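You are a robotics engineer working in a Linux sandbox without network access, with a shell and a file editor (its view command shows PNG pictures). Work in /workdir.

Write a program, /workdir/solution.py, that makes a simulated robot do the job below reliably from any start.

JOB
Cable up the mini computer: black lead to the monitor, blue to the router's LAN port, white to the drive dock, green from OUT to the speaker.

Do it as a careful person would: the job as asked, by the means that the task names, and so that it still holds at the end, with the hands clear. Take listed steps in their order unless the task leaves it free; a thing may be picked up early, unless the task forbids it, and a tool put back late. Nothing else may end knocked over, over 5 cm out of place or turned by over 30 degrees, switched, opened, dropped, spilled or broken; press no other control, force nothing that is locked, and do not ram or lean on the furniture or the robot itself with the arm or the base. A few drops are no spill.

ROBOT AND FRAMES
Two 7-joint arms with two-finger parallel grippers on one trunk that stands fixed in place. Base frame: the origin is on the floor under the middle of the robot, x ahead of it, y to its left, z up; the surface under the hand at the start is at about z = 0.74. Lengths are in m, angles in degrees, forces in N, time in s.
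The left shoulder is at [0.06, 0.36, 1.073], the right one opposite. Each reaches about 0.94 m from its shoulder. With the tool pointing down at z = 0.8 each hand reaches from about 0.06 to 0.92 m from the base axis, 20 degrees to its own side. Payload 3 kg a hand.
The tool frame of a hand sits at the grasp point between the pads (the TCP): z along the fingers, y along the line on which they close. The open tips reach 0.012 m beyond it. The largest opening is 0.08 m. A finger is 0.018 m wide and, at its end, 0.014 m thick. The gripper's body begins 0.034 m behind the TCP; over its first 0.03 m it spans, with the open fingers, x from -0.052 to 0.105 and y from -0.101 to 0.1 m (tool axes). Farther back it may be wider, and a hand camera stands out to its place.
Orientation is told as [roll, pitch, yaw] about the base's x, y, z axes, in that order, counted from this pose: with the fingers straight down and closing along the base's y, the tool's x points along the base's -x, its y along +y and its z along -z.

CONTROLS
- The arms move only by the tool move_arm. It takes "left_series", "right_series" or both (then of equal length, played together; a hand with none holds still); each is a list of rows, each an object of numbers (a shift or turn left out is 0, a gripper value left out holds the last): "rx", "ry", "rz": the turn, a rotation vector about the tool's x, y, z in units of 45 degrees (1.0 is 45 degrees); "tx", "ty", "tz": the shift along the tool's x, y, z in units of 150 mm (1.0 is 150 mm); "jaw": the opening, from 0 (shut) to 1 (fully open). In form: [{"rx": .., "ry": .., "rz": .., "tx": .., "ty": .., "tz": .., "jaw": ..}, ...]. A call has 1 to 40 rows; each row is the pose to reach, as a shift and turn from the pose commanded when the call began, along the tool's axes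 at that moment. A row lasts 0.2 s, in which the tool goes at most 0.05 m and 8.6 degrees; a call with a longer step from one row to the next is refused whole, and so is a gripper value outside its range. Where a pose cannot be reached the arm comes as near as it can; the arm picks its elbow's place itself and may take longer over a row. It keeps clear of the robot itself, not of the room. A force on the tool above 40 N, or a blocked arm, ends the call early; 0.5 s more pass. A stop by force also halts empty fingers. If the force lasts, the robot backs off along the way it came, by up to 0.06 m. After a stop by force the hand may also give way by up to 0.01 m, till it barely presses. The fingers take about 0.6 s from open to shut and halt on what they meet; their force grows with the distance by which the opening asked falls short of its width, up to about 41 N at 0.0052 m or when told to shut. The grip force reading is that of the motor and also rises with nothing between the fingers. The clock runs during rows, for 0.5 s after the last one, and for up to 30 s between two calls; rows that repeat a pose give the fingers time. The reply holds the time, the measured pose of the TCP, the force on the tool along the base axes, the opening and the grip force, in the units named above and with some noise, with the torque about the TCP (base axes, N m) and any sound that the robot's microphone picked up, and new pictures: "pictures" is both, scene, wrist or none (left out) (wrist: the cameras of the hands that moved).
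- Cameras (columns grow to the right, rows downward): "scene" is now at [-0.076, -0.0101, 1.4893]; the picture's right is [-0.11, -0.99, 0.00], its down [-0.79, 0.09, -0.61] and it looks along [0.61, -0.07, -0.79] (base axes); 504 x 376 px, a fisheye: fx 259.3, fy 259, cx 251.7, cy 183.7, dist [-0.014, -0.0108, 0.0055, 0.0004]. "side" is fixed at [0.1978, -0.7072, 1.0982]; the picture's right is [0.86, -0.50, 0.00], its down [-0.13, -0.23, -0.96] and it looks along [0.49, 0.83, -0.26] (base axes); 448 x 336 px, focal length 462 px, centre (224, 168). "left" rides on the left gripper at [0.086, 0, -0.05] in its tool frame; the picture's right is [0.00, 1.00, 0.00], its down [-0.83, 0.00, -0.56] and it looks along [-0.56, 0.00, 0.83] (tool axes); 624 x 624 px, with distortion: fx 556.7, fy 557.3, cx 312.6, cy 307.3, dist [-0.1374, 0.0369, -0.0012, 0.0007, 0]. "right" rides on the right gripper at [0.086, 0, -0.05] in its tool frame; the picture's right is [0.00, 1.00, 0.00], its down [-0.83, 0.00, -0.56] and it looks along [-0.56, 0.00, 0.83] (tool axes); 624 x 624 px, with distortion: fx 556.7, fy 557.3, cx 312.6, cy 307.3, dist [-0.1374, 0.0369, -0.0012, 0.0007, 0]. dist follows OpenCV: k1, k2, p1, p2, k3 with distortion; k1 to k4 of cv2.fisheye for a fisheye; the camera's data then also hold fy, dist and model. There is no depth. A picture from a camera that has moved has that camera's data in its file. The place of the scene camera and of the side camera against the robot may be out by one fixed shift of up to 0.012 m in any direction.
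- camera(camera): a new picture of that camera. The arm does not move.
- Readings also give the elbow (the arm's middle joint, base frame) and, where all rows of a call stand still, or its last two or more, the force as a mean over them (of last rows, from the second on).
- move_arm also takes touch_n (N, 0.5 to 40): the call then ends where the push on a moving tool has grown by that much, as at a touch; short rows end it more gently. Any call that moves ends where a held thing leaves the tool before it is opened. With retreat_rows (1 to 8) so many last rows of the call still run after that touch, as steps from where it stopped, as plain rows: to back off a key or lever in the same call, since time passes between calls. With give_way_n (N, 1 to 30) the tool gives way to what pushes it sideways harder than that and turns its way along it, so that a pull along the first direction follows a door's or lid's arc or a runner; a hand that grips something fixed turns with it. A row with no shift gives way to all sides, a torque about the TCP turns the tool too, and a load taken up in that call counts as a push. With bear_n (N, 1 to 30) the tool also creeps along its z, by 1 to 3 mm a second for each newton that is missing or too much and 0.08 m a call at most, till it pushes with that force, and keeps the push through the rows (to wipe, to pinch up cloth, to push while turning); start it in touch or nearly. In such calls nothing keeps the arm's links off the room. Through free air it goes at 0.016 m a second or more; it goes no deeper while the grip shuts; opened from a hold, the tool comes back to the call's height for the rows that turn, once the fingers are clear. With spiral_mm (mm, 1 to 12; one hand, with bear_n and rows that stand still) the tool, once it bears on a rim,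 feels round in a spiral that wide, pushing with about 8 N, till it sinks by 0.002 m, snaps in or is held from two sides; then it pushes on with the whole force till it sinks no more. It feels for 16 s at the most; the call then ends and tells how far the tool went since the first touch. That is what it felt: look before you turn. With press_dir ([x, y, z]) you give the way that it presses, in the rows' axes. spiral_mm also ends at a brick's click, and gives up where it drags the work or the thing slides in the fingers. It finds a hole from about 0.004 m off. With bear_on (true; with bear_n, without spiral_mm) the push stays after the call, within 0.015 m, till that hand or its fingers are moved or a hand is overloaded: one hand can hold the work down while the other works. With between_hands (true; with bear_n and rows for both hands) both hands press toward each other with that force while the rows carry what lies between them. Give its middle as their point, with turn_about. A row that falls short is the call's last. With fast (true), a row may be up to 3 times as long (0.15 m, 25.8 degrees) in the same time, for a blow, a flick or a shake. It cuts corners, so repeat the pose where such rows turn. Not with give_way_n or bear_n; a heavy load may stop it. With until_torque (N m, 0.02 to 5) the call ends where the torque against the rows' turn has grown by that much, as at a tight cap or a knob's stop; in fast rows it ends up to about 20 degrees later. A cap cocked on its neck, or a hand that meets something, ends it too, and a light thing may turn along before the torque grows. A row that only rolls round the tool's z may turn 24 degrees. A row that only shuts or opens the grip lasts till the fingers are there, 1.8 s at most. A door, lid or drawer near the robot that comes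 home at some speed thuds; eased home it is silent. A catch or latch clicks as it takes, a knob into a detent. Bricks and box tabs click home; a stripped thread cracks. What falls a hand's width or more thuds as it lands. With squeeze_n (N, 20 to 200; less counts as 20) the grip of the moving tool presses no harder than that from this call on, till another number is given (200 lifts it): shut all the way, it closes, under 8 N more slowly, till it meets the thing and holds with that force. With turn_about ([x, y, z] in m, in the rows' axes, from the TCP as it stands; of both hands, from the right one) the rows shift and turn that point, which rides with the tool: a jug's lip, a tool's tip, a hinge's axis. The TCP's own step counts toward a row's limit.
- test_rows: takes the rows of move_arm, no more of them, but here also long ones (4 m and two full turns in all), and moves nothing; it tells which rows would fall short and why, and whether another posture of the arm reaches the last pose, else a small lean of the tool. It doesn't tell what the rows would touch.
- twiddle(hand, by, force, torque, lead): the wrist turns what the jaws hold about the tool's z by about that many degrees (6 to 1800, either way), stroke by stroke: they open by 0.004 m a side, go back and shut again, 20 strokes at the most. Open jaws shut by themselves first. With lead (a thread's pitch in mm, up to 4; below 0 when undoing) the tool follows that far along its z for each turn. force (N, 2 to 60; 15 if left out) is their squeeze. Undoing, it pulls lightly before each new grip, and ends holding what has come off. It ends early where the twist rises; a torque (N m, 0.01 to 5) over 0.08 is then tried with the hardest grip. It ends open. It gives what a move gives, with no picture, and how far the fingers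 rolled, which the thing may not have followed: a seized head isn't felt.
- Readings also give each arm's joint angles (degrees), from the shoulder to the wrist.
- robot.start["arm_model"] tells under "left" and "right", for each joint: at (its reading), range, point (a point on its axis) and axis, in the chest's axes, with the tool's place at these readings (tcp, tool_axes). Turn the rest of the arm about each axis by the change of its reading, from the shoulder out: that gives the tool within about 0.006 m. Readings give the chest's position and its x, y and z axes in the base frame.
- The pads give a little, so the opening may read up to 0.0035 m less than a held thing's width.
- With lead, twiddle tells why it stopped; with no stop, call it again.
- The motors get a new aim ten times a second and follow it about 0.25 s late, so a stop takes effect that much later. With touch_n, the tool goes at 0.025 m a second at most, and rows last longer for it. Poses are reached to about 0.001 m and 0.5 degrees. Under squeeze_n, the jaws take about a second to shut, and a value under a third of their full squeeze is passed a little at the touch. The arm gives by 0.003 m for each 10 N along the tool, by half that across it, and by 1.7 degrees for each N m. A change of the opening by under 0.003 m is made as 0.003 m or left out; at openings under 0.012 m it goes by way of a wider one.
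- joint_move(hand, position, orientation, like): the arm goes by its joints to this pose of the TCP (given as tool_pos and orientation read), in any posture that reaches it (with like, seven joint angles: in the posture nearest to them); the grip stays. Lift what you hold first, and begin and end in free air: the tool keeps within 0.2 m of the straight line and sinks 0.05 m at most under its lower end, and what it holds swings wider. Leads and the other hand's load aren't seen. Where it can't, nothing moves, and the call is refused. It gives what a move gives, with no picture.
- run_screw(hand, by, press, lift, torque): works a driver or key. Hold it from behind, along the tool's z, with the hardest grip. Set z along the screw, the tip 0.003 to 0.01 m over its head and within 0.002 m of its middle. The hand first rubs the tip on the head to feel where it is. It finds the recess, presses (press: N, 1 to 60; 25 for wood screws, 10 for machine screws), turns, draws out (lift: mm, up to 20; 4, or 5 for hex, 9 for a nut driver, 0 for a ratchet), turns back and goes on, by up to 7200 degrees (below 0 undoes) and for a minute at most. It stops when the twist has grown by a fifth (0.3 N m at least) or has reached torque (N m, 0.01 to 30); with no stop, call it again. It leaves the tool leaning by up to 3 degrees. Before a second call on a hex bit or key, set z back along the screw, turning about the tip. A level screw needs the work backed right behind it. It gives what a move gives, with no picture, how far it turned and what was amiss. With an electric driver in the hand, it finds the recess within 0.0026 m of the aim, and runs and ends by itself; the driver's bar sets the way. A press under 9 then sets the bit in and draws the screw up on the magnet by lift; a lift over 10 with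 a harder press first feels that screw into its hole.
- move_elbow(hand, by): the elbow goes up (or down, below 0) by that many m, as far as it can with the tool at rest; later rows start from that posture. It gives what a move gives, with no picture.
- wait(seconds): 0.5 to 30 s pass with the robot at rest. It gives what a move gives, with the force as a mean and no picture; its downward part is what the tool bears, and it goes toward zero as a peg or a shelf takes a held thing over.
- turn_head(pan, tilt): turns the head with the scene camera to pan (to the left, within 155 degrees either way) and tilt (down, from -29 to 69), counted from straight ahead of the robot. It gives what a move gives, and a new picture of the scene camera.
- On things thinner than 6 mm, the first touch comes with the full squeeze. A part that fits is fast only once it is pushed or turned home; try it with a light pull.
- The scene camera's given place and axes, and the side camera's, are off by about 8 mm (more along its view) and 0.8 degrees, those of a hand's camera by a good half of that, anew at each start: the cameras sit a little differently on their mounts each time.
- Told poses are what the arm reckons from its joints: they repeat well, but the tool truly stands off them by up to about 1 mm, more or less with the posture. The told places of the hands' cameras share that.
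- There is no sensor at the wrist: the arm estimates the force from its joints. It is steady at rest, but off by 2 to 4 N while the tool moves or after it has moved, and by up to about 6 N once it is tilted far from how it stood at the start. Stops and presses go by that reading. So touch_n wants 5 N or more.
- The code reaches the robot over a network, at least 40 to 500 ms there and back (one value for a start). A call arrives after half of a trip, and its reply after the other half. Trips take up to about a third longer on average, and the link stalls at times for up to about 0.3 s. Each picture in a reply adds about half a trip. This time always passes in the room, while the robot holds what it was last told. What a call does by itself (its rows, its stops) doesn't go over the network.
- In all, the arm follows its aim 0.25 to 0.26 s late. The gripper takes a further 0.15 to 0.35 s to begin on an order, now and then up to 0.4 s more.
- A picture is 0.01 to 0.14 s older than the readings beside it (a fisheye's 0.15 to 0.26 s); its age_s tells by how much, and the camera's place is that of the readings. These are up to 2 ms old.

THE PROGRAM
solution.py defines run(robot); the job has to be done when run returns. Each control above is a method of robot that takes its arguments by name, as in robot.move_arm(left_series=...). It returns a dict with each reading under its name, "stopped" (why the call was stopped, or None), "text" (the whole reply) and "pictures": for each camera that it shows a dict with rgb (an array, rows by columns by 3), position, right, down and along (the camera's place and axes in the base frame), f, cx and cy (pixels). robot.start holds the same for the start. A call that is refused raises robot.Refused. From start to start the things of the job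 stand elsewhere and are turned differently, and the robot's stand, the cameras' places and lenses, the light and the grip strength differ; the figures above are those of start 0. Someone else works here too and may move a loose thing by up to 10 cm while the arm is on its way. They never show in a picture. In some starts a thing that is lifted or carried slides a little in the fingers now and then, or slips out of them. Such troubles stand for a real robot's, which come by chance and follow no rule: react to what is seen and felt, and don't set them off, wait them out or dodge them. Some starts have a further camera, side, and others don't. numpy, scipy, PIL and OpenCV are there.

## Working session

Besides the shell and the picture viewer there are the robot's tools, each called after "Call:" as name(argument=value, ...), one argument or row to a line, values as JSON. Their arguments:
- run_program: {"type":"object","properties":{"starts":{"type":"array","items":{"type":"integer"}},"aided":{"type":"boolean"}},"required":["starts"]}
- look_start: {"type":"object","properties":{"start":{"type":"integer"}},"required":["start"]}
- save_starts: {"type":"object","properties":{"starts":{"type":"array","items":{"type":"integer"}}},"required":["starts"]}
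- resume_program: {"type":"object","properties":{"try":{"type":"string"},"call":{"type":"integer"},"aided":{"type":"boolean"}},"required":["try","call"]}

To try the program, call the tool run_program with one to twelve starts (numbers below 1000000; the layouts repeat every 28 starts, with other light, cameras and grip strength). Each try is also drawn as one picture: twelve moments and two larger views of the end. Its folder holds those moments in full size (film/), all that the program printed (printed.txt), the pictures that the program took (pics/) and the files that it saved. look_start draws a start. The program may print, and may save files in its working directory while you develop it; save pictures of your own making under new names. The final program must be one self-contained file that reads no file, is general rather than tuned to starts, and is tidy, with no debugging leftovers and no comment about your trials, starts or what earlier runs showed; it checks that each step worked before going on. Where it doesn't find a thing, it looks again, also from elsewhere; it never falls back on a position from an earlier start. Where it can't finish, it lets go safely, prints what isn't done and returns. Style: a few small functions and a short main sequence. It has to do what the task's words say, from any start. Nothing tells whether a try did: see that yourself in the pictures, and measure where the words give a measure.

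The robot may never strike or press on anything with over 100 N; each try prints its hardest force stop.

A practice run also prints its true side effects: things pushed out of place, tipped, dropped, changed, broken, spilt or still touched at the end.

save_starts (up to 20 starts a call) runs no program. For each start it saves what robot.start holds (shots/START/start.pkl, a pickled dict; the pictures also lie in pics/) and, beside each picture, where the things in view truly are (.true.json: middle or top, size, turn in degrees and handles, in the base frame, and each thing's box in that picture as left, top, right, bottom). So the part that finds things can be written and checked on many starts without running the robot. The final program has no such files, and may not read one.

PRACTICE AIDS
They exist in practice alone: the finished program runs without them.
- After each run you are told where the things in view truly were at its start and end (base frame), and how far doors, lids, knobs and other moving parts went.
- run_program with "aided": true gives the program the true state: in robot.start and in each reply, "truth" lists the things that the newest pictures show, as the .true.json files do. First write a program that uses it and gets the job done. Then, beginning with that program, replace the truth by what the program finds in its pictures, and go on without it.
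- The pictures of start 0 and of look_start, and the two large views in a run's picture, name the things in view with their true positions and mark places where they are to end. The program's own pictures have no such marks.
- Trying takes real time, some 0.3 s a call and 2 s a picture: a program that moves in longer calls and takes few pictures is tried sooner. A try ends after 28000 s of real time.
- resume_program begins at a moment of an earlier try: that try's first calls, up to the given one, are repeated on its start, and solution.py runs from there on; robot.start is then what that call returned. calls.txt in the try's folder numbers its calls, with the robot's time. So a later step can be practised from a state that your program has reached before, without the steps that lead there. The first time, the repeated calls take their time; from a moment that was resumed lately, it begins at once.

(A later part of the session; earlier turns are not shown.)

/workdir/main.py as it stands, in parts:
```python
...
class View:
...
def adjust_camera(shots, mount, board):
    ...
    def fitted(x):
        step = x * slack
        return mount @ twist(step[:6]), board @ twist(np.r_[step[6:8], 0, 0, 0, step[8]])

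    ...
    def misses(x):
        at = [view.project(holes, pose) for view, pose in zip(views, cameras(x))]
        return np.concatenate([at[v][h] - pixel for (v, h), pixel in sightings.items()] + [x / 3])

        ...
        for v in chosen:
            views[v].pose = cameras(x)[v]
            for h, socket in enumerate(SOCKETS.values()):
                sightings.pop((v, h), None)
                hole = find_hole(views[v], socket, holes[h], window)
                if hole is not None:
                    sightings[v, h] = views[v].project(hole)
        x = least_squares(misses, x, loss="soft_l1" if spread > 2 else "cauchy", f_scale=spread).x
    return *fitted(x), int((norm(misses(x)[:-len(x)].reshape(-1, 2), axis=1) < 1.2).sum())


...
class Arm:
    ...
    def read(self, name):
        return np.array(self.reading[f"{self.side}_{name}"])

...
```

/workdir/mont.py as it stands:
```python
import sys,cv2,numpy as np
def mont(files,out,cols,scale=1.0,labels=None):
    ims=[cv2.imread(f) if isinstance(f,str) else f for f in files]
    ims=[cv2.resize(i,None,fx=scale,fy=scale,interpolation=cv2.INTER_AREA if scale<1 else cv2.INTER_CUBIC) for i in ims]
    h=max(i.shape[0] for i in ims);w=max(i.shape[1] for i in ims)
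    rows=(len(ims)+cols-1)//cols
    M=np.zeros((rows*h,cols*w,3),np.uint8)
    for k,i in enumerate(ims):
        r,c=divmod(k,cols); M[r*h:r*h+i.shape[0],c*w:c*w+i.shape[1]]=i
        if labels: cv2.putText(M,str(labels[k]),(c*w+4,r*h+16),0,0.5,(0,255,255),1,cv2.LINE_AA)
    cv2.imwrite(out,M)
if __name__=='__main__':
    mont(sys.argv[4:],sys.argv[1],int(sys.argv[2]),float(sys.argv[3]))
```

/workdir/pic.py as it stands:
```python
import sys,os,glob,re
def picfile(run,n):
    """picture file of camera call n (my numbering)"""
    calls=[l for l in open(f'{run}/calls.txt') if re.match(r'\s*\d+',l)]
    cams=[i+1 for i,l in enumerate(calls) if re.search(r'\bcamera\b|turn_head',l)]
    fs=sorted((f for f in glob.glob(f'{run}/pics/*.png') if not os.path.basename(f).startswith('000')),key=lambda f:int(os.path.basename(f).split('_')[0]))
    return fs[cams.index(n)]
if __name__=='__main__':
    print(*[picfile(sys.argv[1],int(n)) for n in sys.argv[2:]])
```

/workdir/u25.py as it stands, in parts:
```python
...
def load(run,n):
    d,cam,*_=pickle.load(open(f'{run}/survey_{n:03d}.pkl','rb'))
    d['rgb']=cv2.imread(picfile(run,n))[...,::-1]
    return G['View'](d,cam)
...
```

Call:
run_program(
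  starts=[3027,3101,3106,3111,3116,3121,3126,3131],
  aided=true,
)

```text
start 3027: the program ran to its end; ended at 810 s after 411 calls; force stops 0; side effects: none; picture: runs/024_start3027/film.png
truly, at the start (base frame, m): black lead middle [0.731, 0.407, 0.749]; black plug middle [0.752, 0.263, 0.752], turned 180.0 degrees; black plug middle [0.71, 0.263, 0.752], turned 180.0 degrees; blue lead middle [0.655, 0.407, 0.749]; blue plug middle [0.676, 0.261, 0.753], turned 180.0 degrees; blue plug middle [0.634, 0.261, 0.753], turned 180.0 degrees; white lead middle [0.654, -0.043, 0.748]; white plug middle [0.676, 0.102, 0.751], turned 0.0 degrees; white plug middle [0.634, 0.102, 0.751], turned 0.0 degrees; green lead middle [0.73, -0.043, 0.748]; green plug middle [0.752, 0.104, 0.751], turned 0.0 degrees; green plug middle [0.71, 0.104, 0.751], turned 0.0 degrees; speaker middle [0.861, -0.113, 0.821], turned -90.0 degrees; door lever middle [0.389, 0.722, 1.021], turned to -0.0 degrees (shut 0.0, open 40.0); router middle [0.861, 0.344, 0.816], turned -90.0 degrees; small monitor middle [0.861, 0.494, 0.837], turned -90.0 degrees
truly, at the end (base frame, m): black lead middle [0.692, 0.371, 0.76]; black plug middle [0.801, 0.249, 0.78], turned -92.0 degrees; black plug middle [0.801, 0.493, 0.78], turned -88.0 degrees; blue lead middle [0.662, 0.289, 0.757]; blue plug middle [0.802, 0.322, 0.78], turned -90.0 degrees; blue plug middle [0.802, 0.215, 0.78], turned -92.0 degrees; white lead middle [0.666, 0.075, 0.759]; white plug middle [0.8, 0.016, 0.78], turned -89.0 degrees; white plug middle [0.8, 0.18, 0.78], turned -88.0 degrees; green lead middle [0.708, 0.012, 0.765]; green plug middle [0.803, 0.146, 0.78], turned -90.0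 degrees; green plug middle [0.803, -0.113, 0.78], turned -90.0 degrees; door lever middle [0.389, 0.722, 1.021], turned to -0.0 degrees (shut 0.0, open 40.0)
truly, parts that move: door lever turns from 0 (shut) to 40 (open) degrees: -0 at the start, -0 to -0 on the way, -0 at the end
Trying again, black lead to computer VIDEO: the black plug is not between the fingers.
Trying again, green lead to speaker: the right arm did not get there (stopped in row 4 (right hand): the held thing left the tool; the commanded pose is now the measured one).
Trying again, green lead to speaker: the green plug is not between the fingers.
All four leads are plugged in at both ends.

start 3101: the program ran to its end; ended at 664 s after 406 calls; force stops 0; side effects: none; picture: runs/024_start3101/film.png
truly, at the start (base frame, m): black lead middle [0.678, 0.3, 0.749]; black plug middle [0.706, 0.157, 0.752], turned -177.0 degrees; black plug middle [0.665, 0.155, 0.752], turned -177.0 degrees; blue lead middle [0.603, 0.296, 0.749]; blue plug middle [0.631, 0.151, 0.753], turned -177.0 degrees; blue plug middle [0.589, 0.149, 0.753], turned -177.0 degrees; white lead middle [0.625, -0.153, 0.748]; white plug middle [0.639, -0.007, 0.751], turned 3.0 degrees; white plug middle [0.597, -0.01, 0.751], turned 3.0 degrees; green lead middle [0.701, -0.149, 0.748]; green plug middle [0.714, -0.001, 0.751], turned 3.0 degrees; green plug middle [0.672, -0.003, 0.751], turned 3.0 degrees; door lever middle [0.389, 0.622, 1.021], turned to -0.0 degrees (shut 0.0, open 40.0); small monitor middle [0.804, 0.394, 0.837], turned -87.0 degrees; router middle [0.811, 0.244, 0.816], turned -87.0 degrees; speaker middle [0.834, -0.212, 0.821], turned -87.0 degrees
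truly, at the end (base frame, m): black lead middle [0.641, 0.263, 0.761]; black plug middle [0.756, 0.146, 0.78], turned -90.0 degrees; black plug middle [0.744, 0.39, 0.78], turned -85.0 degrees; blue lead middle [0.616, 0.179, 0.758]; blue plug middle [0.754, 0.219, 0.78], turned -87.0 degrees; blue plug middle [0.76, 0.111, 0.78], turned -88.0 degrees; white lead middle [0.63, -0.033, 0.759]; white plug middle [0.767, -0.086, 0.78], turned -86.0 degrees; white plug middle [0.759, 0.077, 0.78], turned -85.0 degrees; green lead middle [0.678, -0.095, 0.765]; green plug middle [0.764, 0.043, 0.78], turned -87.0 degrees; green plug middle [0.776, -0.215, 0.78], turned -88.0 degrees; door lever middle [0.389, 0.622, 1.021], turned to -0.0 degrees (shut 0.0, open 40.0); small monitor middle [0.804, 0.394, 0.837], turned -87.0 degrees
truly, parts that move: door lever turns from 0 (shut) to 40 (open) degrees: -0 at the start, -0 to -0 on the way, -0 at the end
Trying again, blue lead to router LAN: the blue plug is not between the fingers.
Trying again, green lead to speaker: the green plug is not between the fingers.
Trying again, green lead to speaker: the green plug is not between the fingers.
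All four leads are plugged in at both ends.

start 3106: the program ran to its end; ended at 768 s after 449 calls; force stops 0; side effects: none; picture: runs/024_start3106/film.png
truly, at the start (base frame, m): black lead middle [0.657, 0.289, 0.749]; black plug middle [0.677, 0.145, 0.752], turned 180.0 degrees; black plug middle [0.635, 0.145, 0.752], turned 180.0 degrees; blue lead middle [0.581, 0.29, 0.749]; blue plug middle [0.601, 0.143, 0.753], turned 180.0 degrees; blue plug middle [0.559, 0.144, 0.753], turned 180.0 degrees; white lead middle [0.578, -0.16, 0.748]; white plug middle [0.6, -0.016, 0.751], turned 0.0 degrees; white plug middle [0.558, -0.015, 0.751], turned 0.0 degrees; green lead middle [0.654, -0.16, 0.748]; green plug middle [0.676, -0.014, 0.751], turned 0.0 degrees; green plug middle [0.634, -0.013, 0.751], turned 0.0 degrees; door lever middle [0.389, 0.622, 1.021], turned to -0.0 degrees (shut 0.0, open 40.0); small monitor middle [0.787, 0.376, 0.837], turned -90.0 degrees; speaker middle [0.783, -0.231, 0.821], turned -90.0 degrees; router middle [0.786, 0.226, 0.816], turned -90.0 degrees
truly, at the end (base frame, m): black lead middle [0.615, 0.253, 0.762]; black plug middle [0.726, 0.13, 0.78], turned -92.0 degrees; black plug middle [0.726, 0.375, 0.78], turned -88.0 degrees; blue lead middle [0.592, 0.184, 0.758]; blue plug middle [0.727, 0.204, 0.78], turned -91.0 degrees; blue plug middle [0.728, 0.096, 0.78], turned -92.0 degrees; white lead middle [0.606, -0.034, 0.771]; white plug middle [0.724, -0.101, 0.78], turned -90.0 degrees; white plug middle [0.724, 0.062, 0.781], turned -91.0 degrees; green lead middle [0.641, -0.104, 0.764]; green plug middle [0.728, 0.028, 0.78], turned -90.0 degrees; green plug middle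 [0.725, -0.231, 0.78], turned -91.0 degrees; door lever middle [0.389, 0.622, 1.021], turned to -0.0 degrees (shut 0.0, open 40.0); small monitor middle [0.787, 0.375, 0.837], turned -90.0 degrees
truly, parts that move: door lever turns from 0 (shut) to 40 (open) degrees: -0 at the start, -0 to -0 on the way, -0 at the end
Trying again, black lead to monitor: the black plug is not between the fingers.
Trying again, green lead to computer OUT: the green plug is not between the fingers.
Trying again, green lead to computer OUT: the green plug is not between the fingers.
All four leads are plugged in at both ends.

start 3111: the program ran to its end; ended at 807 s after 393 calls; force stops 0; side effects: none; picture: runs/024_start3111/film.png
truly, at the start (base frame, m): black lead middle [0.731, 0.407, 0.749]; black plug middle [0.752, 0.263, 0.752], turned 180.0 degrees; black plug middle [0.71, 0.263, 0.752], turned 180.0 degrees; blue lead middle [0.655, 0.407, 0.749]; blue plug middle [0.676, 0.261, 0.753], turned 180.0 degrees; blue plug middle [0.634, 0.261, 0.753], turned 180.0 degrees; white lead middle [0.654, -0.043, 0.748]; white plug middle [0.676, 0.102, 0.751], turned 0.0 degrees; white plug middle [0.634, 0.102, 0.751], turned 0.0 degrees; green lead middle [0.73, -0.043, 0.748]; green plug middle [0.752, 0.104, 0.751], turned 0.0 degrees; green plug middle [0.71, 0.104, 0.751], turned 0.0 degrees; speaker middle [0.861, -0.113, 0.821], turned -90.0 degrees; drive dock middle [0.861, 0.017, 0.807], turned -90.0 degrees; door lever middle [0.389, 0.722, 1.021], turned to -0.0 degrees (shut 0.0, open 40.0)
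truly, at the end (base frame, m): black lead middle [0.691, 0.369, 0.76]; black plug middle [0.801, 0.248, 0.78], turned -92.0 degrees; black plug middle [0.8, 0.493, 0.78], turned -87.0 degrees; blue lead middle [0.662, 0.288, 0.757]; blue plug middle [0.802, 0.322, 0.78], turned -90.0 degrees; blue plug middle [0.803, 0.214, 0.78], turned -91.0 degrees; white lead middle [0.666, 0.075, 0.759]; white plug middle [0.8, 0.017, 0.78], turned -90.0 degrees; white plug middle [0.8, 0.179, 0.78], turned -88.0 degrees; green lead middle [0.709, 0.012, 0.764]; green plug middle [0.803, 0.146, 0.78], turned -90.0 degrees; green plug middle [0.803, -0.113, 0.78], turned -91.0 degrees; door lever middle [0.389, 0.722, 1.021], turned to -0.0 degrees (shut 0.0, open 40.0)
truly, parts that move: door lever turns from 0 (shut) to 40 (open) degrees: -0 at the start, -0 to -0 on the way, -0 at the end
Trying again, green lead to speaker: the green plug is not between the fingers.
Trying again, green lead to speaker: the green plug is not between the fingers.
All four leads are plugged in at both ends.

start 3116: the program ran to its end; ended at 784 s after 425 calls; force stops 0; side effects: none; picture: runs/024_start3116/film.png
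truly, at the start (base frame, m): black lead middle [0.698, 0.279, 0.749]; black plug middle [0.712, 0.134, 0.752], turned 177.0 degrees; black plug middle [0.67, 0.136, 0.752], turned 177.0 degrees; blue lead middle [0.622, 0.283, 0.749]; blue plug middle [0.636, 0.136, 0.753], turned 177.0 degrees; blue plug middle [0.594, 0.138, 0.753], turned 177.0 degrees; white lead middle [0.6, -0.166, 0.748]; white plug middle [0.628, -0.023, 0.751], turned -3.0 degrees; white plug middle [0.586, -0.021, 0.751], turned -3.0 degrees; green lead middle [0.676, -0.17, 0.748]; green plug middle [0.704, -0.024, 0.751], turned -3.0 degrees; green plug middle [0.662, -0.022, 0.751], turned -3.0 degrees; door lever middle [0.389, 0.622, 1.021], turned to -0.0 degrees (shut 0.0, open 40.0); speaker middle [0.802, -0.246, 0.821], turned -93.0 degrees; small monitor middle [0.832, 0.36, 0.837], turned -93.0 degrees; drive dock middle [0.809, -0.116, 0.807], turned -93.0 degrees
truly, at the end (base frame, m): black lead middle [0.657, 0.247, 0.759]; black plug middle [0.759, 0.119, 0.779], turned -98.0 degrees; black plug middle [0.771, 0.362, 0.78], turned -91.0 degrees; blue lead middle [0.625, 0.167, 0.757]; blue plug middle [0.765, 0.191, 0.78], turned -93.0 degrees; blue plug middle [0.76, 0.084, 0.78], turned -94.0 degrees; white lead middle [0.617, -0.049, 0.759]; white plug middle [0.748, -0.113, 0.78], turned -93.0 degrees; white plug middle [0.756, 0.049, 0.78], turned -90.0 degrees; green lead middle [0.655, -0.113, 0.764]; green plug middle [0.757, 0.015, 0.78], turned -93.0 degrees; green plug middle [0.744, -0.243, 0.78], turned -93.0 degrees; door lever middle [0.389, 0.622, 1.021], turned to -0.0 degrees (shut 0.0, open 40.0)
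truly, parts that move: door lever turns from 0 (shut) to 40 (open) degrees: -0 at the start, -0 to -0 on the way, -0 at the end
Trying again, blue lead to computer NET: the blue plug is not between the fingers.
Trying again, blue lead to computer NET: the blue plug is not between the fingers.
Trying again, blue lead to computer NET: the blue plug is not between the fingers.
Trying again, green lead to computer OUT: the green plug is not between the fingers.
All four leads are plugged in at both ends.

start 3121: the program ran to its end; ended at 680 s after 356 calls; force stops 0; side effects: none; picture: runs/024_start3121/film.png
truly, at the start (base frame, m): black lead middle [0.725, 0.398, 0.749]; black plug middle [0.73, 0.252, 0.752], turned 174.0 degrees; black plug middle [0.689, 0.256, 0.752], turned 174.0 degrees; blue lead middle [0.65, 0.406, 0.749]; blue plug middle [0.655, 0.258, 0.753], turned 174.0 degrees; blue plug middle [0.613, 0.263, 0.753], turned 174.0 degrees; white lead middle [0.601, -0.041, 0.748]; white plug middle [0.637, 0.1, 0.751], turned -6.0 degrees; white plug middle [0.596, 0.105, 0.751], turned -6.0 degrees; green lead middle [0.676, -0.049, 0.748]; green plug middle [0.713, 0.094, 0.751], turned -6.0 degrees; green plug middle [0.671, 0.099, 0.751], turned -6.0 degrees; door lever middle [0.389, 0.722, 1.021], turned to -0.0 degrees (shut 0.0, open 40.0); speaker middle [0.798, -0.133, 0.821], turned -96.0 degrees; router middle [0.847, 0.321, 0.816], turned -96.0 degrees; small monitor middle [0.864, 0.47, 0.837], turned -96.0 degrees
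truly, at the end (base frame, m): black lead middle [0.68, 0.366, 0.761]; black plug middle [0.777, 0.233, 0.78], turned -99.0 degrees; black plug middle [0.803, 0.476, 0.78], turned -94.0 degrees; blue lead middle [0.644, 0.286, 0.758]; blue plug middle [0.787, 0.305, 0.78], turned -96.0 degrees; blue plug middle [0.776, 0.198, 0.78], turned -98.0 degrees; white lead middle [0.625, 0.075, 0.759]; white plug middle [0.752, 0.002, 0.78], turned -96.0 degrees; white plug middle [0.77, 0.164, 0.78], turned -95.0 degrees; green lead middle [0.659, 0.008, 0.764]; green plug middle [0.769, 0.13, 0.78], turned -96.0 degrees; green plug middle [0.739, -0.127, 0.78], turned -97.0 degrees; door lever middle [0.389, 0.722, 1.021], turned to -0.0 degrees (shut 0.0, open 40.0)
truly, parts that move: door lever turns from 0 (shut) to 40 (open) degrees: -0 at the start, -0 to -0 on the way, -0 at the end
Trying again, black lead to monitor: the black plug is not between the fingers.
All four leads are plugged in at both ends.

start 3126: the program ran to its end; ended at 660 s after 388 calls; force stops 0; side effects: none; picture: runs/024_start3126/film.png
truly, at the start (base frame, m): black lead middle [0.748, 0.36, 0.749]; black plug middle [0.764, 0.215, 0.752], turned 178.0 degrees; black plug middle [0.722, 0.217, 0.752], turned 178.0 degrees; blue lead middle [0.672, 0.363, 0.749]; blue plug middle [0.688, 0.216, 0.753], turned 178.0 degrees; blue plug middle [0.646, 0.217, 0.753], turned 178.0 degrees; white lead middle [0.656, -0.087, 0.748]; white plug middle [0.682, 0.057, 0.751], turned -2.0 degrees; white plug middle [0.64, 0.059, 0.751], turned -2.0 degrees; green lead middle [0.731, -0.089, 0.748]; green plug middle [0.758, 0.057, 0.751], turned -2.0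 degrees; green plug middle [0.716, 0.058, 0.751], turned -2.0 degrees; door lever middle [0.389, 0.672, 1.021], turned to -0.0 degrees (shut 0.0, open 40.0); speaker middle [0.859, -0.164, 0.821], turned -92.0 degrees; router middle [0.876, 0.293, 0.816], turned -92.0 degrees; teal job board middle [0.782, 0.134, 0.766], turned -92.0 degrees
truly, at the end (base frame, m): black lead middle [0.708, 0.325, 0.76]; black plug middle [0.813, 0.199, 0.78], turned -93.0 degrees; black plug middle [0.821, 0.443, 0.78], turned -90.0 degrees; blue lead middle [0.675, 0.244, 0.757]; blue plug middle [0.816, 0.273, 0.78], turned -92.0 degrees; blue plug middle [0.813, 0.165, 0.78], turned -94.0 degrees; white lead middle [0.672, 0.031, 0.759]; white plug middle [0.803, -0.032, 0.78], turned -92.0 degrees; white plug middle [0.81, 0.13, 0.78], turned -90.0 degrees; green lead middle [0.712, -0.033, 0.764]; green plug middle [0.811, 0.097, 0.78], turned -93.0 degrees; green plug middle [0.801, -0.162, 0.78], turned -93.0 degrees; door lever middle [0.389, 0.672, 1.021], turned to -0.0 degrees (shut 0.0, open 40.0)
truly, parts that move: door lever turns from 0 (shut) to 40 (open) degrees: -0 at the start, -0 to -0 on the way, -0 at the end
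Trying again, blue lead to computer NET: the blue plug is not between the fingers.
Trying again, blue lead to computer NET: the blue plug is not between the fingers.
All four leads are plugged in at both ends.

start 3131: the program ran to its end; ended at 831 s after 457 calls; force stops 0; side effects: none; picture: runs/024_start3131/film.png
truly, at the start (base frame, m): black lead middle [0.7, 0.268, 0.749]; black plug middle [0.722, 0.124, 0.752], turned -180.0 degrees; black plug middle [0.68, 0.123, 0.752], turned -180.0 degrees; blue lead middle [0.624, 0.267, 0.749]; blue plug middle [0.646, 0.121, 0.753], turned -180.0 degrees; blue plug middle [0.604, 0.121, 0.753], turned -180.0 degrees; white lead middle [0.628, -0.183, 0.748]; white plug middle [0.648, -0.038, 0.751], turned 0.0 degrees; white plug middle [0.606, -0.038, 0.751], turned 0.0 degrees; green lead middle [0.704, -0.182, 0.748]; green plug middle [0.724, -0.035, 0.751], turned 0.0 degrees; green plug middle [0.682, -0.035, 0.751], turned 0.0 degrees; speaker middle [0.834, -0.251, 0.821], turned -90.0 degrees; door lever middle [0.389, 0.622, 1.021], turned to -0.0 degrees (shut 0.0, open 40.0); drive dock middle [0.833, -0.121, 0.807], turned -90.0 degrees
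truly, at the end (base frame, m): black lead middle [0.661, 0.231, 0.76]; black plug middle [0.772, 0.11, 0.78], turned -91.0 degrees; black plug middle [0.769, 0.355, 0.78], turned -87.0 degrees; blue lead middle [0.632, 0.149, 0.757]; blue plug middle [0.771, 0.184, 0.78], turned -90.0 degrees; blue plug middle [0.773, 0.076, 0.78], turned -91.0 degrees; white lead middle [0.639, -0.065, 0.759]; white plug middle [0.773, -0.122, 0.78], turned -89.0 degrees; white plug middle [0.772, 0.041, 0.78], turned -86.0 degrees; green lead middle [0.681, -0.127, 0.764]; green plug middle [0.775, 0.008, 0.78], turned -90.0 degrees; green plug middle [0.776, -0.251, 0.78], turned -90.0 degrees; door lever middle [0.389, 0.622, 1.021], turned to -0.0 degrees (shut 0.0, open 40.0)
truly, parts that move: door lever turns from 0 (shut) to 40 (open) degrees: -0 at the start, -0 to -0 on the way, -0 at the end
Trying again, black lead to monitor: the left arm did not get there (stopped in row 4 (left hand): the held thing left the tool; the commanded pose is now the measured one).
Trying again, black lead to monitor: the black plug is not between the fingers.
Trying again, black lead to computer VIDEO: the black plug is not between the fingers.
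Trying again, blue lead to computer NET: the blue plug is not between the fingers.
Trying again, blue lead to computer NET: the blue plug is not between the fingers.
All four leads are plugged in at both ends.
```

```bash
cd /workdir; grep -l -E 'blocked|hardest press' runs/024_*/log.txt; python3 brief.py runs/024_* | cut -c1-170 | grep -v -E '^  [lr] [a-zA-Z ]+#[0-9]+\[[^]]*\][01]\.[0-9]+ SNAP$'
```

```text
== runs/024_start3027  cal 34 cal 35
  l computer VIDEO
    !! FAULT drop black #76 plug (-95.7 77.3 42.6 | -5.9 16.1 -0.1)
    !! insert #80 the black plug is not between the fingers
  r drive dock     #200[0.3 0.3 0.7 | 0.2 -3.2 -0.0]1.00 SNAP +shift
  l computer USB   #252[-0.1 -0.3 -0.1 | -0.0 -2.9 0.2]0.98
    !! FAULT slide white #252 [-0.3 -0.6  0.1] SNAP
    !! FAULT drop green #294 plug (-118.1 -66.5 28.5 | 0.3 0.1 95.1)
  r speaker        #325[0.1 0.4 -0.2 | 3.5 2.0 -0.0]0.81 spiral SNAP +shift
  END real 1698 s last seen 1.8/0 1.3/0 0.4/0 -0.5/-0 0.4/0 -0.1/-1 1.7/0 -0.6/-1
== runs/024_start3101  cal 36 cal 33
  l router LAN     #115[-1.8 0.6 0.6 | 1.4 -0.4 -0.1]0.81
    !! FAULT drop blue #117 plug (-18.6 140.2 33.7 | 0.2 0.1 -0.2)
    !! insert #121 the blue plug is not between the fingers
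  r speaker        #272[0.6 0.5 0.1 | -2.7 -1.0 0.1]0.83
    !! FAULT drop green #273 plug (-58.5 -294.9 36.3 | 0.1 0.2 -0.4)
    !! insert #277 the green plug is not between the fingers
    !! FAULT drop green #293 plug (-81.5 -299.4 32.5 | 22.4 23.2 -25.6)
  r speaker       
    !! FAULT slide green #321 [-3.  -0.7  0.7] #324[1.2 0.5 -2.3 | 1.3 -1.9 -0.1]0.91 SNAP +shift
  END real 1568 s last seen 1.5/1 0.8/0 0.1/1 0.4/1 -1.4/1 0.4/-0 0.1/0 -0.0/0
== runs/024_start3106  cal 35 cal 41
    !! FAULT slide black #46 [ 3.1 -3.3 -4.8]
  l monitor       
    !! FAULT drop black #53 plug (-66.1 280.9 74.0 | -5.0 -17.9 -0.2)
    !! insert #57 the black plug is not between the fingers
  r speaker        #271[2.9 1.1 -1.1 | -2.3 -1.1 -0.1]0.91 SNAP +shift
  r computer OUT  
    !! FAULT drop green #317 plug (-100.3 -35.8 34.0 | -0.2 24.1 -0.1)
    !! see_in_hand #321 the green plug is not between the fingers
    !! take #360 the green plug is not between the fingers +shift
  l computer OUT   #400[1.5 -0.4 -3.2 | -2.7 7.9 -1.0]0.63*
    !! FAULT slide green #402 [ 2.1  0.2 10.8] nosnap-loose #416[3.3 1.1 9.9 | -5.7 -19.0 2.1]0.90* SNAP
  END real 1941 s last seen 0.8/0 1.5/1 -0.1/1 1.0/1 -0.7/1 -0.9/-1 0.3/-0 0.8/1
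== runs/024_start3111  cal 37 cal 31
  l computer VIDEO
    !! FAULT slide black #80 [ 1.   1.2 -2.4]
    !! FAULT slide black #81 [0.7 0.3 4.4] #83[2.8 0.1 2.9 | 2.3 -3.3 -0.2]0.75 SNAP
  l router LAN     #114[0.0 0.5 1.0 | -1.4 -0.3 -0.0]0.67* SNAP
  r drive dock     #178[0.3 0.2 1.4 | -0.2 0.1 0.2]1.00 SNAP +shift
  r speaker       
    !! FAULT drop green #255 plug (-110.7 -82.0 27.2 | 6.3 30.0 69.5)
    !! insert #259 the green plug is not between the fingers
    !! FAULT drop green #277 plug (-116.6 -69.5 18.1 | 0.0 -0.4 85.7)
  r speaker        #308[0.6 0.1 0.8 | 1.7 1.6 -0.0]0.91 SNAP +shift
  END real 1669 s last seen -0.4/0 1.4/-0 -0.5/0 0.4/0 -0.1/1 -0.3/-1 0.9/0 0.3/-0
== runs/024_start3116  cal 31 cal 41
  l computer NET   #147[-1.4 -0.5 0.8 | -1.9 0.6 -0.0]0.86
    !! FAULT drop blue #150 plug (-13.6 32.6 33.1 | -0.2 -0.0 -0.1)
    !! insert #154 the blue plug is not between the fingers
  l computer NET   #179[-0.4 -0.6 -0.0 | 2.9 -2.0 -0.2]0.98
    !! FAULT drop blue #180 plug (-26.0 32.8 33.9 | 0.0 -0.2 0.2)
    !! insert #184 the blue plug is not between the fingers
    !! FAULT drop blue #200 plug (-24.6 29.2 30.4 | 0.2 0.3 -18.7)
  r speaker        #324[1.5 0.7 -0.9 | -1.1 -0.4 0.1]0.81 SNAP +shift
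  r computer OUT  
    !! FAULT drop green #363 plug (-99.8 -121.5 45.2 | 1.1 15.1 0.5)
    !! insert #367 the green plug is not between the fingers
  END real 1734 s last seen 1.4/0 0.1/-0 -0.2/0 0.9/1 -0.6/1 0.0/0 -0.6/0 0.5/0
== runs/024_start3121  cal 36 cal 40
  l monitor       
    !! FAULT drop black #45 plug (-100.1 169.7 46.8 | -2.9 11.5 0.2)
    !! insert #49 the black plug is not between the fingers
    !! FAULT slide blue #157 [ 0.9  0.  -2.3]
  r speaker        #266[0.6 0.6 -0.2 | -1.8 0.0 0.1]0.90 SNAP +shift
  l computer OUT   #318[-2.4 0.8 -0.1 | -0.7 0.6 0.3]0.94
    !! FAULT slide green #319 [ 2.1 -1.5  3.9] spiral SNAP
  END real 1515 s last seen -0.3/-0 0.5/-1 -0.7/2 0.5/1 0.1/1 0.0/-0 0.6/-1 0.2/0
== runs/024_start3126  cal 23 cal 38
  l monitor       
    !! FAULT slide black #43 [ 0.9  2.5 -7.5]
    !! FAULT slide black #50 [-0.7  1.  -2.3] #52[0.5 0.5 0.3 | 1.4 8.8 1.0]0.82* SNAP
  l computer NET  
    !! FAULT drop blue #147 plug (-69.9 12.2 64.3 | -0.2 -8.8 -0.1)
    !! insert #151 the blue plug is not between the fingers
  l computer NET  
    !! FAULT drop blue #174 plug (-70.0 12.6 63.6 | 0.0 -8.6 0.1)
    !! insert #178 the blue plug is not between the fingers
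  r speaker        #302[1.0 -0.7 -0.1 | 0.3 -0.6 0.3]0.76 SNAP +shift
  l computer OUT   #350[-1.4 0.6 1.1 | -3.3 1.7 0.2]0.94 spiral SNAP
  END real 1555 s last seen 0.4/1 1.9/0 -0.0/0 0.0/0 -0.9/-0 0.8/0 -0.2/-0 0.7/-0
== runs/024_start3131  cal 37 cal 35
  l monitor        #69[-0.7 -0.5 -0.7 | 1.1 -0.3 -0.1]0.86
    !! FAULT drop black #69 plug (-106.3 311.4 32.7 | 1.2 29.9 -0.0)
    !! insert #73 the black plug is not between the fingers
  l computer VIDEO #129[0.2 -0.5 -0.5 | 3.8 -1.1 -0.3]0.87
    !! FAULT drop black #130 plug (-86.2 66.2 35.7 | 1.5 11.5 -0.3)
    !! insert #134 the black plug is not between the fingers
  l computer VIDEO #159[-1.0 -0.6 -0.3 | 0.5 -1.3 -0.5]0.71* SNAP
  l router LAN     #190[-0.8 -0.6 0.6 | 1.3 -2.6 -0.2]0.89 spiral nosnap
    AGAIN SNAP
    !! FAULT drop blue #225 plug (-174.4 68.6 35.8 | 0.5 0.1 -77.3)
  l computer NET  
    !! FAULT drop blue #253 plug (-104.7 32.5 32.9 | 0.4 30.1 0.0)
    !! see_in_hand #257 the blue plug is not between the fingers
  l computer NET   #282[-1.6 -0.5 0.1 | 0.2 -1.1 -0.2]0.88 spiral SNAP
  r speaker        #378[0.8 0.5 -0.4 | -1.5 0.0 0.0]0.88 SNAP +shift
  END real 1832 s last seen 0.7/0 1.3/1 -0.7/-1 -0.2/-0 0.1/1 0.7/0 1.5/-0 0.1/0
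```

```bash
cd /workdir && for r in 3131 3027; do grep -n -B9 -A16 'left the tool' runs/024_start$r/log.txt | cut -c1-230 | head -40; echo; done; grep -c 'left the tool' runs/0*/log.txt | grep -v ':0'
```

```text
30-   #36 t=54 l 9 (-114.2 95.3 107.4 | -0.3 -0.3 -15.1) F [-0.9  0.2  0.1] gap 30.3    j [ 18   2 106   6]
31-   #38 t=58 l 14 (-96.5 109.6 96.5 | 0.2 -8.0 -90.5) F [-0.4  2.3 -1.3] gap 30.3    j [ -2  21 104 -69]
32-  survey #39 blue(-134.9 85.6 7.0|0 0 -90) black(-100.9 84.9 6.0|-0 0 -90) black(-58.6 84.9 6.0|-0 0 -90)
33-  = choose_grasp left firm cost 13.6 (-101.7 90.9 17.2 | 4.1 -14.9 -91.1) open 23.5 strain 0.79
34-> take left black
35-   #40 t=62 l 6 (-101.4 90.1 62.4 | 3.9 -15.0 -90.8) F [-0.5  1.2 -1.6] gap 23.3    j [ -5  24 108 -73]
36-   #41 t=63 l 2 (-101.5 91.1 55.4 | 4.5 -14.8 -91.4) F [-0.5  0.9  0.7] gap 23.3    j [ -5  24 108 -73]
37-   #42 t=66 l 11 (-101.6 91.3 16.8 | 3.8 -15.0 -90.7) F [-0.3  0.5  0.6] gap 23.3 7   j [ -4  23 106 -73]
38-   #43 t=68 l 3 (-101.7 91.3 16.7 | 3.8 -14.9 -90.8) F [-1.9  0.8  1. ] gap 19.2    j [ -4  23 106 -73]
39:   #44 t=69 l 4 (-115.8 91.4 46.1 | 4.0 -14.9 -90.8) F [-0.3  1.7 -1.1] gap 0.0  stopped in row 4 (left hand): the held thing left the tool; the commanded pose is now the measured one  j [ -5  24 111 -72]
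40-> recover left
41-   #45 t=70 l 3 (-115.6 91.2 46.2 | 3.9 -15.0 -90.8) F [ 0.2  1.6 -0.8] gap 15.9    j [ -5  24 110 -72]
42-   #46 t=72 l 3 (-117.3 96.9 67.5 | 3.9 -15.0 -90.7) F [-1.7  0.5  0. ] gap 15.9    j [ -7  26 112 -73]
43-   #47 t=73 l 3 (-132.8 98.0 96.7 | 3.9 -14.9 -90.7) F [-0.5 -0.1  0.2] gap 31.1    j [ -9  28 116 -73]
44-   #48 t=75 l 6 (-149.5 97.0 200.7 | 3.9 -15.0 -90.8) F [-0.4  1.5  0.9] gap 31.1    j [-14  34 119 -75]
45-> recover right
46-   #50 t=81 l 10 (-205.2 95.9 259.0 | 0.1 5.2 0.2) F [-1.7  1.   0.4] gap 31.1    j [ 12  11 116  24]
47-  survey #51 black(-100.8 83.5 6.0|-0 -0 -90) black(-58.4 84.8 6.0|-0 -0 -90)
48-  = choose_grasp left firm cost 2.9 (-101.8 86.7 17.8 | 5.2 -14.9 -91.6) open 28.6 strain 0.79
49-  = choose_grasp left loose cost 18.8 (-61.0 84.8 18.4 | 12.0 0.0 -90.1) open 26.3 strain 0.84
50-   #52 t=85 l 9 (-114.1 92.5 106.6 | 0.1 0.1 -15.1) F [-0.3  0.5 -0.2] gap 31.1    j [ 12   9 105  11]
51-   #54 t=89 l 14 (-94.9 106.8 97.0 | -0.1 -7.9 -90.5) F [-1.2 -0.3  0.1] gap 31.1    j [ -8  27 103 -65]
52-  survey #55 black(-58.5 85.0 6.0|-0 0 -90) black(-101.0 83.6 6.0|-0 0 -90) blue(-135.9 85.6 7.0|0 0 -90)
53-  = choose_grasp left firm cost 7.9 (-102.0 86.7 17.6 | 5.1 -14.9 -91.8) open 23.6 strain 0.79
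54-> take left black
55-   #56 t=93 l 6 (-102.0 86.3 62.5 | 5.2 -15.3 -91.8) F [-0.3  1.2  0.6] gap 24.1    j [-10  29 108 -68]

309-   #268 t=508 r 21 (-130.3 -96.2 108.5 | -0.2 0.1 14.5) F [ 1.2  0.4 -1.4] gap 30.2    j [26 15 67 28]
310-   #270 t=512 r 14 (-102.3 -108.3 98.5 | 0.1 -8.2 89.9) F [-0.3  0.4 -1. ] gap 30.2    j [ 14  30  66 -48]
311-  survey #271 green(-100.7 -84.6 5.7|-0 -0 90) green(-58.7 -84.5 5.5|-0 0 90)
312-  = choose_grasp right firm cost 2.9 (-101.9 -99.9 18.4 | -5.8 -29.9 92.7) open 19.6 strain 0.93
313-> take right green
314-   #272 t=516 r 8 (-101.3 -100.0 63.8 | -5.9 -29.7 93.0) F [0.2 0.5 0.2] gap 19.2    j [  1  41  80 -59]
315-   #273 t=518 r 2 (-102.3 -99.9 56.2 | -5.8 -30.0 92.6) F [0.5 0.5 0.1] gap 19.2    j [  1  40  80 -59]
316-   #274 t=521 r 11 (-101.6 -100.0 18.5 | -5.8 -30.0 92.6) F [0.1 1.3 1.1] gap 19.2 7   j [  2  39  77 -60]
317-   #275 t=522 r 3 (-101.6 -100.0 18.8 | -5.9 -30.1 92.6) F [0.2 1.3 1.5] gap 10.0    j [  2  39  77 -60]
318:   #276 t=524 r 4 (-116.3 -100.0 47.8 | -5.9 -30.0 92.6) F [ 0.8  1.1 -0.5] gap 0.0  stopped in row 4 (right hand): the held thing left the tool; the commanded pose is now the measured one  j [  1  40  83 -58]
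319-> recover left
320-> recover right
321-   #277 t=526 r 3 (-116.3 -100.0 47.7 | -5.9 -30.0 92.6) F [ 0.6  1.1 -0.5] gap 15.9    j [  1  40  83 -58]
322-   #278 t=527 r 3 (-117.8 -110.6 66.6 | -5.9 -30.0 92.7) F [-0.3  1.   0.1] gap 15.9    j [ -2  41  87 -58]
323-   #279 t=529 r 3 (-132.6 -111.1 96.7 | -5.9 -30.0 92.6) F [-0.1  0.9 -0.4] gap 31.1    j [ -3  42  92 -56]
324-   #280 t=531 r 6 (-150.2 -111.6 199.5 | -5.9 -30.0 92.6) F [-0.7  0.2  0.6] gap 31.1    j [ -9  49  98 -54]
325-   #282 t=537 l 12 (-208.8 -108.9 261.5 | -0.1 5.1 0.1) F [-0.6  0.6  2.6] gap 30.2    j [ 13  15 104  30]
326-  survey #283 green(-117.8 -81.2 5.5|-0 -0 95) green(-59.6 -84.2 5.5|-0 -0 89)
327-  = choose_grasp right firm cost 0.9 (-116.7 -95.5 16.4 | -0.0 -30.0 94.7) open 19.0 strain 0.94
328-  = choose_grasp left loose cost 22.9 (-62.2 -84.2 17.8 | 12.0 0.0 -90.6) open 20.3 strain 0.89
329-   #284 t=540 l 4 (-208.9 -108.6 261.5 | -0.1 5.1 0.1) F [-0.7  0.6  2.6] gap 30.2    j [ 13  15 104  30]
330-   #286 t=548 r 21 (-134.1 -86.6 107.7 | -0.1 0.2 19.6) F [ 0.7 -1.3 -0.7] gap 31.1    j [27 15 65 23]
331-   #288 t=552 r 14 (-115.4 -105.3 99.1 | 0.1 -7.8 94.8) F [1.  0.7 0.4] gap 31.1    j [ 14  30  69 -52]
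332-  survey #289 green(-117.0 -81.7 5.5|-0 -0 95) green(-58.6 -84.7 5.5|-0 -0 90)
333-  = choose_grasp right firm cost 0.9 (-115.8 -96.0 16.4 | -0.0 -30.0 95.0) open 19.0 strain 0.94
334-> take right green

runs/022_start3027/log.txt:1
runs/024_start3027/log.txt:1
runs/024_start3131/log.txt:1
```

```bash
cd /workdir && grep -E 'adjust_camera|find_board' runs/024_start3126/log.txt runs/024_start3131/log.txt | cut -c1-250; grep -h adjust_camera runs/0[12]*/log.txt | sed 's/.*, //; s/)//' | sort -n | uniq -c | tr '\n' ';'; echo; awk '/#184 /{f=1} f{print} /#214 /{exit}' runs/024_start3131/log.txt | cut -c1-220
```

```text
runs/024_start3126/log.txt:  = find_board ('(820.0 136.0 746.0 | 0.0 0.0 -2.5)', 0.73)
runs/024_start3126/log.txt:  = find_board ('(820.0 128.0 746.0 | 0.0 0.0 -2.5)', 0.49)
runs/024_start3126/log.txt:  = adjust_camera ('(-1.9 -0.8 3.8 | -0.1 0.3 0.0)', '(-0.5 3.5 0.0 | 0.0 0.0 0.5)', '(819.7 131.5 746.0 | 0.0 0.0 -2.0)', 23)
runs/024_start3126/log.txt:  = find_board ('(820.0 132.0 746.0 | 0.0 0.0 -2.5)', 0.5)
runs/024_start3126/log.txt:  = adjust_camera ('(-1.1 -3.5 -3.8 | 0.1 0.2 -0.2)', '(-0.6 1.0 0.0 | 0.0 0.0 0.3)', '(819.5 133.0 746.0 | 0.0 0.0 -2.2)', 38)
runs/024_start3131/log.txt:  = find_board ('(776.0 40.0 746.0 | 0.0 0.0 1.5)', 0.85)
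runs/024_start3131/log.txt:  = find_board ('(784.0 48.0 746.0 | 0.0 0.0 0.0)', 0.49)
runs/024_start3131/log.txt:  = adjust_camera ('(0.4 1.2 -6.3 | 0.1 -0.3 -0.2)', '(-2.3 -4.2 0.0 | 0.0 0.0 0.3)', '(781.7 43.8 746.0 | 0.0 0.0 0.3)', 37)
runs/024_start3131/log.txt:  = find_board ('(788.0 52.0 746.0 | 0.0 0.0 1.5)', 0.5)
runs/024_start3131/log.txt:  = adjust_camera ('(-6.7 -1.4 2.0 | -0.1 0.2 0.2)', '(-6.5 -8.7 0.0 | 0.0 0.0 -1.0)', '(781.7 43.1 746.0 | 0.0 0.0 0.5)', 35)
      1 23;      5 27;      5 28;      1 30;      7 31;      3 32;      5 33;     13 34;     14 35;     10 36;     10 37;      2 38;      8 39;      5 40;     23 41;
   #184 t=318 l 4 (-85.0 170.2 78.3 | 0.0 -27.7 -0.1) F [-1.   0.5  0.9] gap 14.4    j [ 26 -14 121  28]
   #186 t=320 l 4 (-85.7 110.0 77.6 | -0.0 -28.1 -0.1) F [ 0.4 -0.8 -0.3] gap 14.4    j [ 35 -18 117  33]
  = see_socket ('router LAN', '(0.9 -0.0 -0.4 | 0.0 0.0 0.0)')
   #188 t=322 l 4 (-103.8 139.9 50.5 | -0.4 -15.1 -0.0) F [-1.9 -0.2  0.9] gap 14.4    j [ 20  -4 116  24]
   #189 t=324 l 6 (-118.8 139.8 50.2 | 0.3 15.3 0.2) F [-0.6 -0.7  0.1] gap 14.4    j [11  6 95 16]
  fit hand #190 change (-0.8 -0.6 0.6 | 1.3 -2.6 -0.2) score 0.89 (first 0.89 of 1)
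  = see_in_hand (16.8 -0.6 -12.6 | 1.2 12.4 -0.3)
   #191 t=327 l 8 (-44.9 140.7 42.2 | -1.1 -12.6 0.6) F [-0.6  0.   0.6] gap 14.1    j [ 15   0 100  21]
   #192 t=328 l 2 (-37.2 140.4 42.6 | -1.1 -12.7 0.6) F [-1.6  0.7  0.3] gap 14.1    j [14  0 98 21]
   #193 t=329 l 2 (-33.1 140.8 42.5 | -1.3 -12.1 0.6) F [-0.9 -0.4 -0.1] gap 14.1    j [14  0 97 20]
   #194 t=332 l 20 (-26.4 140.6 41.4 | -1.3 -11.6 0.6) F [-2.2 -0.2 -0.2] gap 14.1 28 TOUCH  j [14  1 95 20]
   #195 t=343 l 3 (-26.0 141.3 41.7 | -2.6 -11.3 -0.8) F [-2.3 -0.3  0.8] gap 14.1  stopped in row 3 (left hand): it sank and bears again, or is held from two sides; the commanded pose is now the measured one ['the left 
   #196 t=344 l 3 (-27.3 141.9 41.9 | -2.8 -11.5 -0.9) F [ 4.8 -1.4 -1. ] gap 14.1 15   j [12  3 96 16]
   #197 t=345 l 2 (-27.1 141.8 42.0 | -2.8 -11.3 -0.8) F [ 0.2 -0.6  0.3] gap 14.1    j [12  3 95 16]
  = push_home (True, 'NO-SNAP', '(-9.1 0.4 -0.6 | -1.5 1.1 -1.6)')
   #198 t=347 l 3 (-27.1 141.9 42.0 | -3.2 -11.5 -0.7) F [-0.2 -0.2  0.6] gap 18.1    j [11  3 96 16]
   #199 t=348 l 3 (-31.2 142.7 63.6 | -3.2 -11.5 -0.7) F [-0.7  0.2  1.8] gap 18.1    j [11  3 98 16]
   #200 t=350 l 3 (-46.4 143.1 93.2 | -3.2 -11.5 -0.7) F [-1.7 -0.5  0.7] gap 33.3    j [ 11   4 102  16]
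   #201 t=352 l 9 (-43.4 145.1 191.3 | -0.1 10.2 -0.0) F [ 1.   1.  -0.1] gap 30.3    j [10  5 77 15]
  fit seat #202 change (-7.4 0.6 -0.5 | 0.1 0.1 -0.9) score 1.00 (first 0.57 of 6)
  = see_seated ('(-7.4 0.6 -0.5 | 0.1 0.1 -0.9)', 'TRUE tip 6.3 of 12.0 (router face 0.7)')
> push_again left blue router LAN
> take left blue
   #203 t=355 l 10 (-26.5 140.8 86.1 | 0.4 -15.2 -1.0) F [-0.8 -1.4  0.4] gap 20.4    j [14  0 99 22]
   #204 t=356 l 2 (-27.1 140.7 79.7 | 0.2 -14.8 -1.0) F [-0.4 -0.3  0.4] gap 20.4    j [14  0 99 22]
   #205 t=359 l 11 (-27.4 140.4 40.7 | 0.2 -14.8 -1.0) F [-1.7 -0.4  0.1] gap 20.4 7   j [14  0 97 22]
   #206 t=361 l 3 (-27.3 141.3 41.0 | -0.2 -14.9 -0.9) F [-0.3  0.1  1.3] gap 14.4    j [14  0 97 22]
   #207 t=364 l 15 (-20.6 141.1 41.3 | 0.0 -14.3 -1.0) F [1.2 1.  0.5] gap 14.4 28 TOUCH ['heard: snap'] j [14  0 95 21]
   #208 t=365 l 3 (-22.5 141.2 41.1 | 0.0 -14.9 -0.9) F [7.6 0.1 1.3] gap 14.4 15   j [14  0 96 22]
   #209 t=366 l 2 (-21.7 141.2 41.1 | 0.0 -14.8 -0.9) F [2.3 0.7 0.9] gap 14.4    j [14  0 96 22]
  = push_home (True, 'SNAP', '(-1.7 0.8 -0.7 | -0.0 0.2 -0.9)')
   #210 t=368 l 3 (-22.6 140.9 41.2 | 0.0 -14.8 -0.9) F [-0.1 -0.4  0.5] gap 19.2    j [14  0 96 22]
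   #211 t=369 l 3 (-27.8 141.0 62.3 | 0.0 -14.8 -0.9) F [-1.   0.5  0.7] gap 19.2    j [14  0 98 22]
   #212 t=371 l 3 (-42.8 141.1 92.8 | 0.0 -14.8 -0.9) F [-0.1  0.7  0.8] gap 34.4    j [ 14   0 103  22]
   #213 t=373 l 9 (-43.0 145.0 190.2 | -0.0 10.1 0.1) F [-1.   0.9  0.2] gap 30.3    j [10  5 77 15]
  fit seat #214 change (-1.7 0.3 -0.2 | 0.1 0.1 -0.8) score 1.00 (first 1.00 of 6)
```

```bash
cd /workdir && cat > u26.py <<'E'
import re,glob,pickle,sys,numpy as np,cv2
src=open('main.py').read().replace("    return *fitted(x), int(","    DBG[:]=[sightings,misses(x)[:-len(x)].reshape(-1,2),views]\n    return *fitted(x), int(")
G={'DBG':[]}; exec(src,G)
from pic import picfile
from numpy.linalg import inv
np.set_printoptions(precision=1,suppress=True,linewidth=200)
run=sys.argv[1]; first=int(sys.argv[2])
ns=sorted(int(f[-7:-4]) for f in glob.glob(run+'/survey_???.pkl'))[first+1:first+7]
shots=[]
for n in ns:
    d,cam,mount,held,board,pose=pickle.load(open(f'{run}/survey_{n:03d}.pkl','rb'))
    d['rgb']=cv2.imread(picfile(run,n))[...,::-1]; shots.append((d,board@pose))
m,b,k=G['adjust_camera'](shots,mount,board); print(ns,k,G['untwist'](inv(mount)@m)*[1e3,1e3,1e3,57,57,57],b[:3,3]*1000)
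S,R,V=G['DBG']
for v in range(6): print(v,*['%d:%s'%(h,r) for (vv,h),r in zip(S,R) if vv==v])
import mont; mont.mont([picfile(run,n) for n in ns],'v/a.png',3,0.7)
E
python3 u26.py runs/024_start3126 0; grep -E "see_socket|push_home" runs/024_start3126/log.txt
```

```text
[6, 8, 10, 12, 14, 16] 23 [-1.9 -0.8  3.8 -0.1  0.3  0. ] [819.7 131.5 746. ]
0 3:[-1.4  0.5] 4:[-1.5  0.4] 5:[-1.2  0.5] 6:[-1.3  0.5] 7:[-1.3  0.5] 8:[-1.4  0.4]
1 4:[-0.3  0.2] 5:[0. 0.] 6:[-0.   0.1] 7:[0.2 0.1]
2 2:[0.  0.1] 3:[0.3 0.1] 4:[0.4 0. ] 5:[0.5 0. ] 6:[ 0.5 -0.1] 7:[ 0.4 -0.1] 8:[ 0.2 -0.7]
3 3:[-0.2 -0.4] 4:[-0.3 -0.4] 5:[-0.2 -0.3] 6:[-0.4 -0.2] 7:[-0.5 -0.1] 8:[-0.9  0.2]
4 5:[ 0.4 -1.3] 6:[ 0.4 -1.2] 7:[ 0.5 -1.1] 8:[ 0.5 -1.1] 9:[ 0.4 -0.9]
5 4:[-0.1  0.2] 5:[0.1 0.1] 6:[0.1 0.1] 7:[0.1 0.1] 8:[0.2 0.1]
  = see_socket ('monitor', '(-0.0 -0.1 0.4 | 0.0 0.0 0.0)')
  = push_home (True, 'SNAP', '(1.5 0.0 -0.6 | 0.2 0.1 0.2)')
  = see_socket ('computer VIDEO', '(0.7 -0.2 0.4 | 0.0 0.0 0.0)')
  = push_home (True, 'SNAP', '(4.3 0.4 -1.6 | 0.5 0.2 -0.0)')
  = see_socket ('router LAN', '(0.5 -0.0 0.2 | 0.0 0.0 0.0)')
  = push_home (True, 'SNAP', '(-1.4 0.1 0.0 | -0.0 0.3 -0.4)')
  = see_socket ('computer NET', '(1.0 -0.2 0.4 | 0.0 0.0 0.0)')
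  = see_socket ('computer NET', '(0.3 0.3 0.3 | 0.0 0.0 0.0)')
  = see_socket ('computer NET', '(0.9 -0.0 0.6 | 0.0 0.0 0.0)')
  = push_home (True, 'SNAP', '(-0.2 0.2 -0.3 | 0.0 0.3 -0.2)')
  = see_socket ('drive dock', '(-1.7 0.0 0.3 | 0.0 0.0 0.0)')
  = push_home (True, 'SNAP', '(1.0 0.2 -0.5 | 0.1 0.0 0.0)')
  = see_socket ('computer USB', '(0.8 -0.1 0.4 | 0.0 0.0 0.0)')
  = push_home (True, 'SNAP', '(0.8 0.1 0.1 | 0.4 -0.3 -0.2)')
  = see_socket ('speaker', '(-0.4 0.2 -0.2 | 0.0 0.0 0.0)')
  = push_home (True, 'SNAP', '(1.9 -0.2 -0.4 | 0.1 -0.2 -0.3)')
  = see_socket ('computer OUT', '(1.4 -0.1 0.3 | 0.0 0.0 0.0)')
  = push_home (True, 'SNAP', '(-0.8 0.3 0.5 | 0.4 2.7 -0.9)')
```

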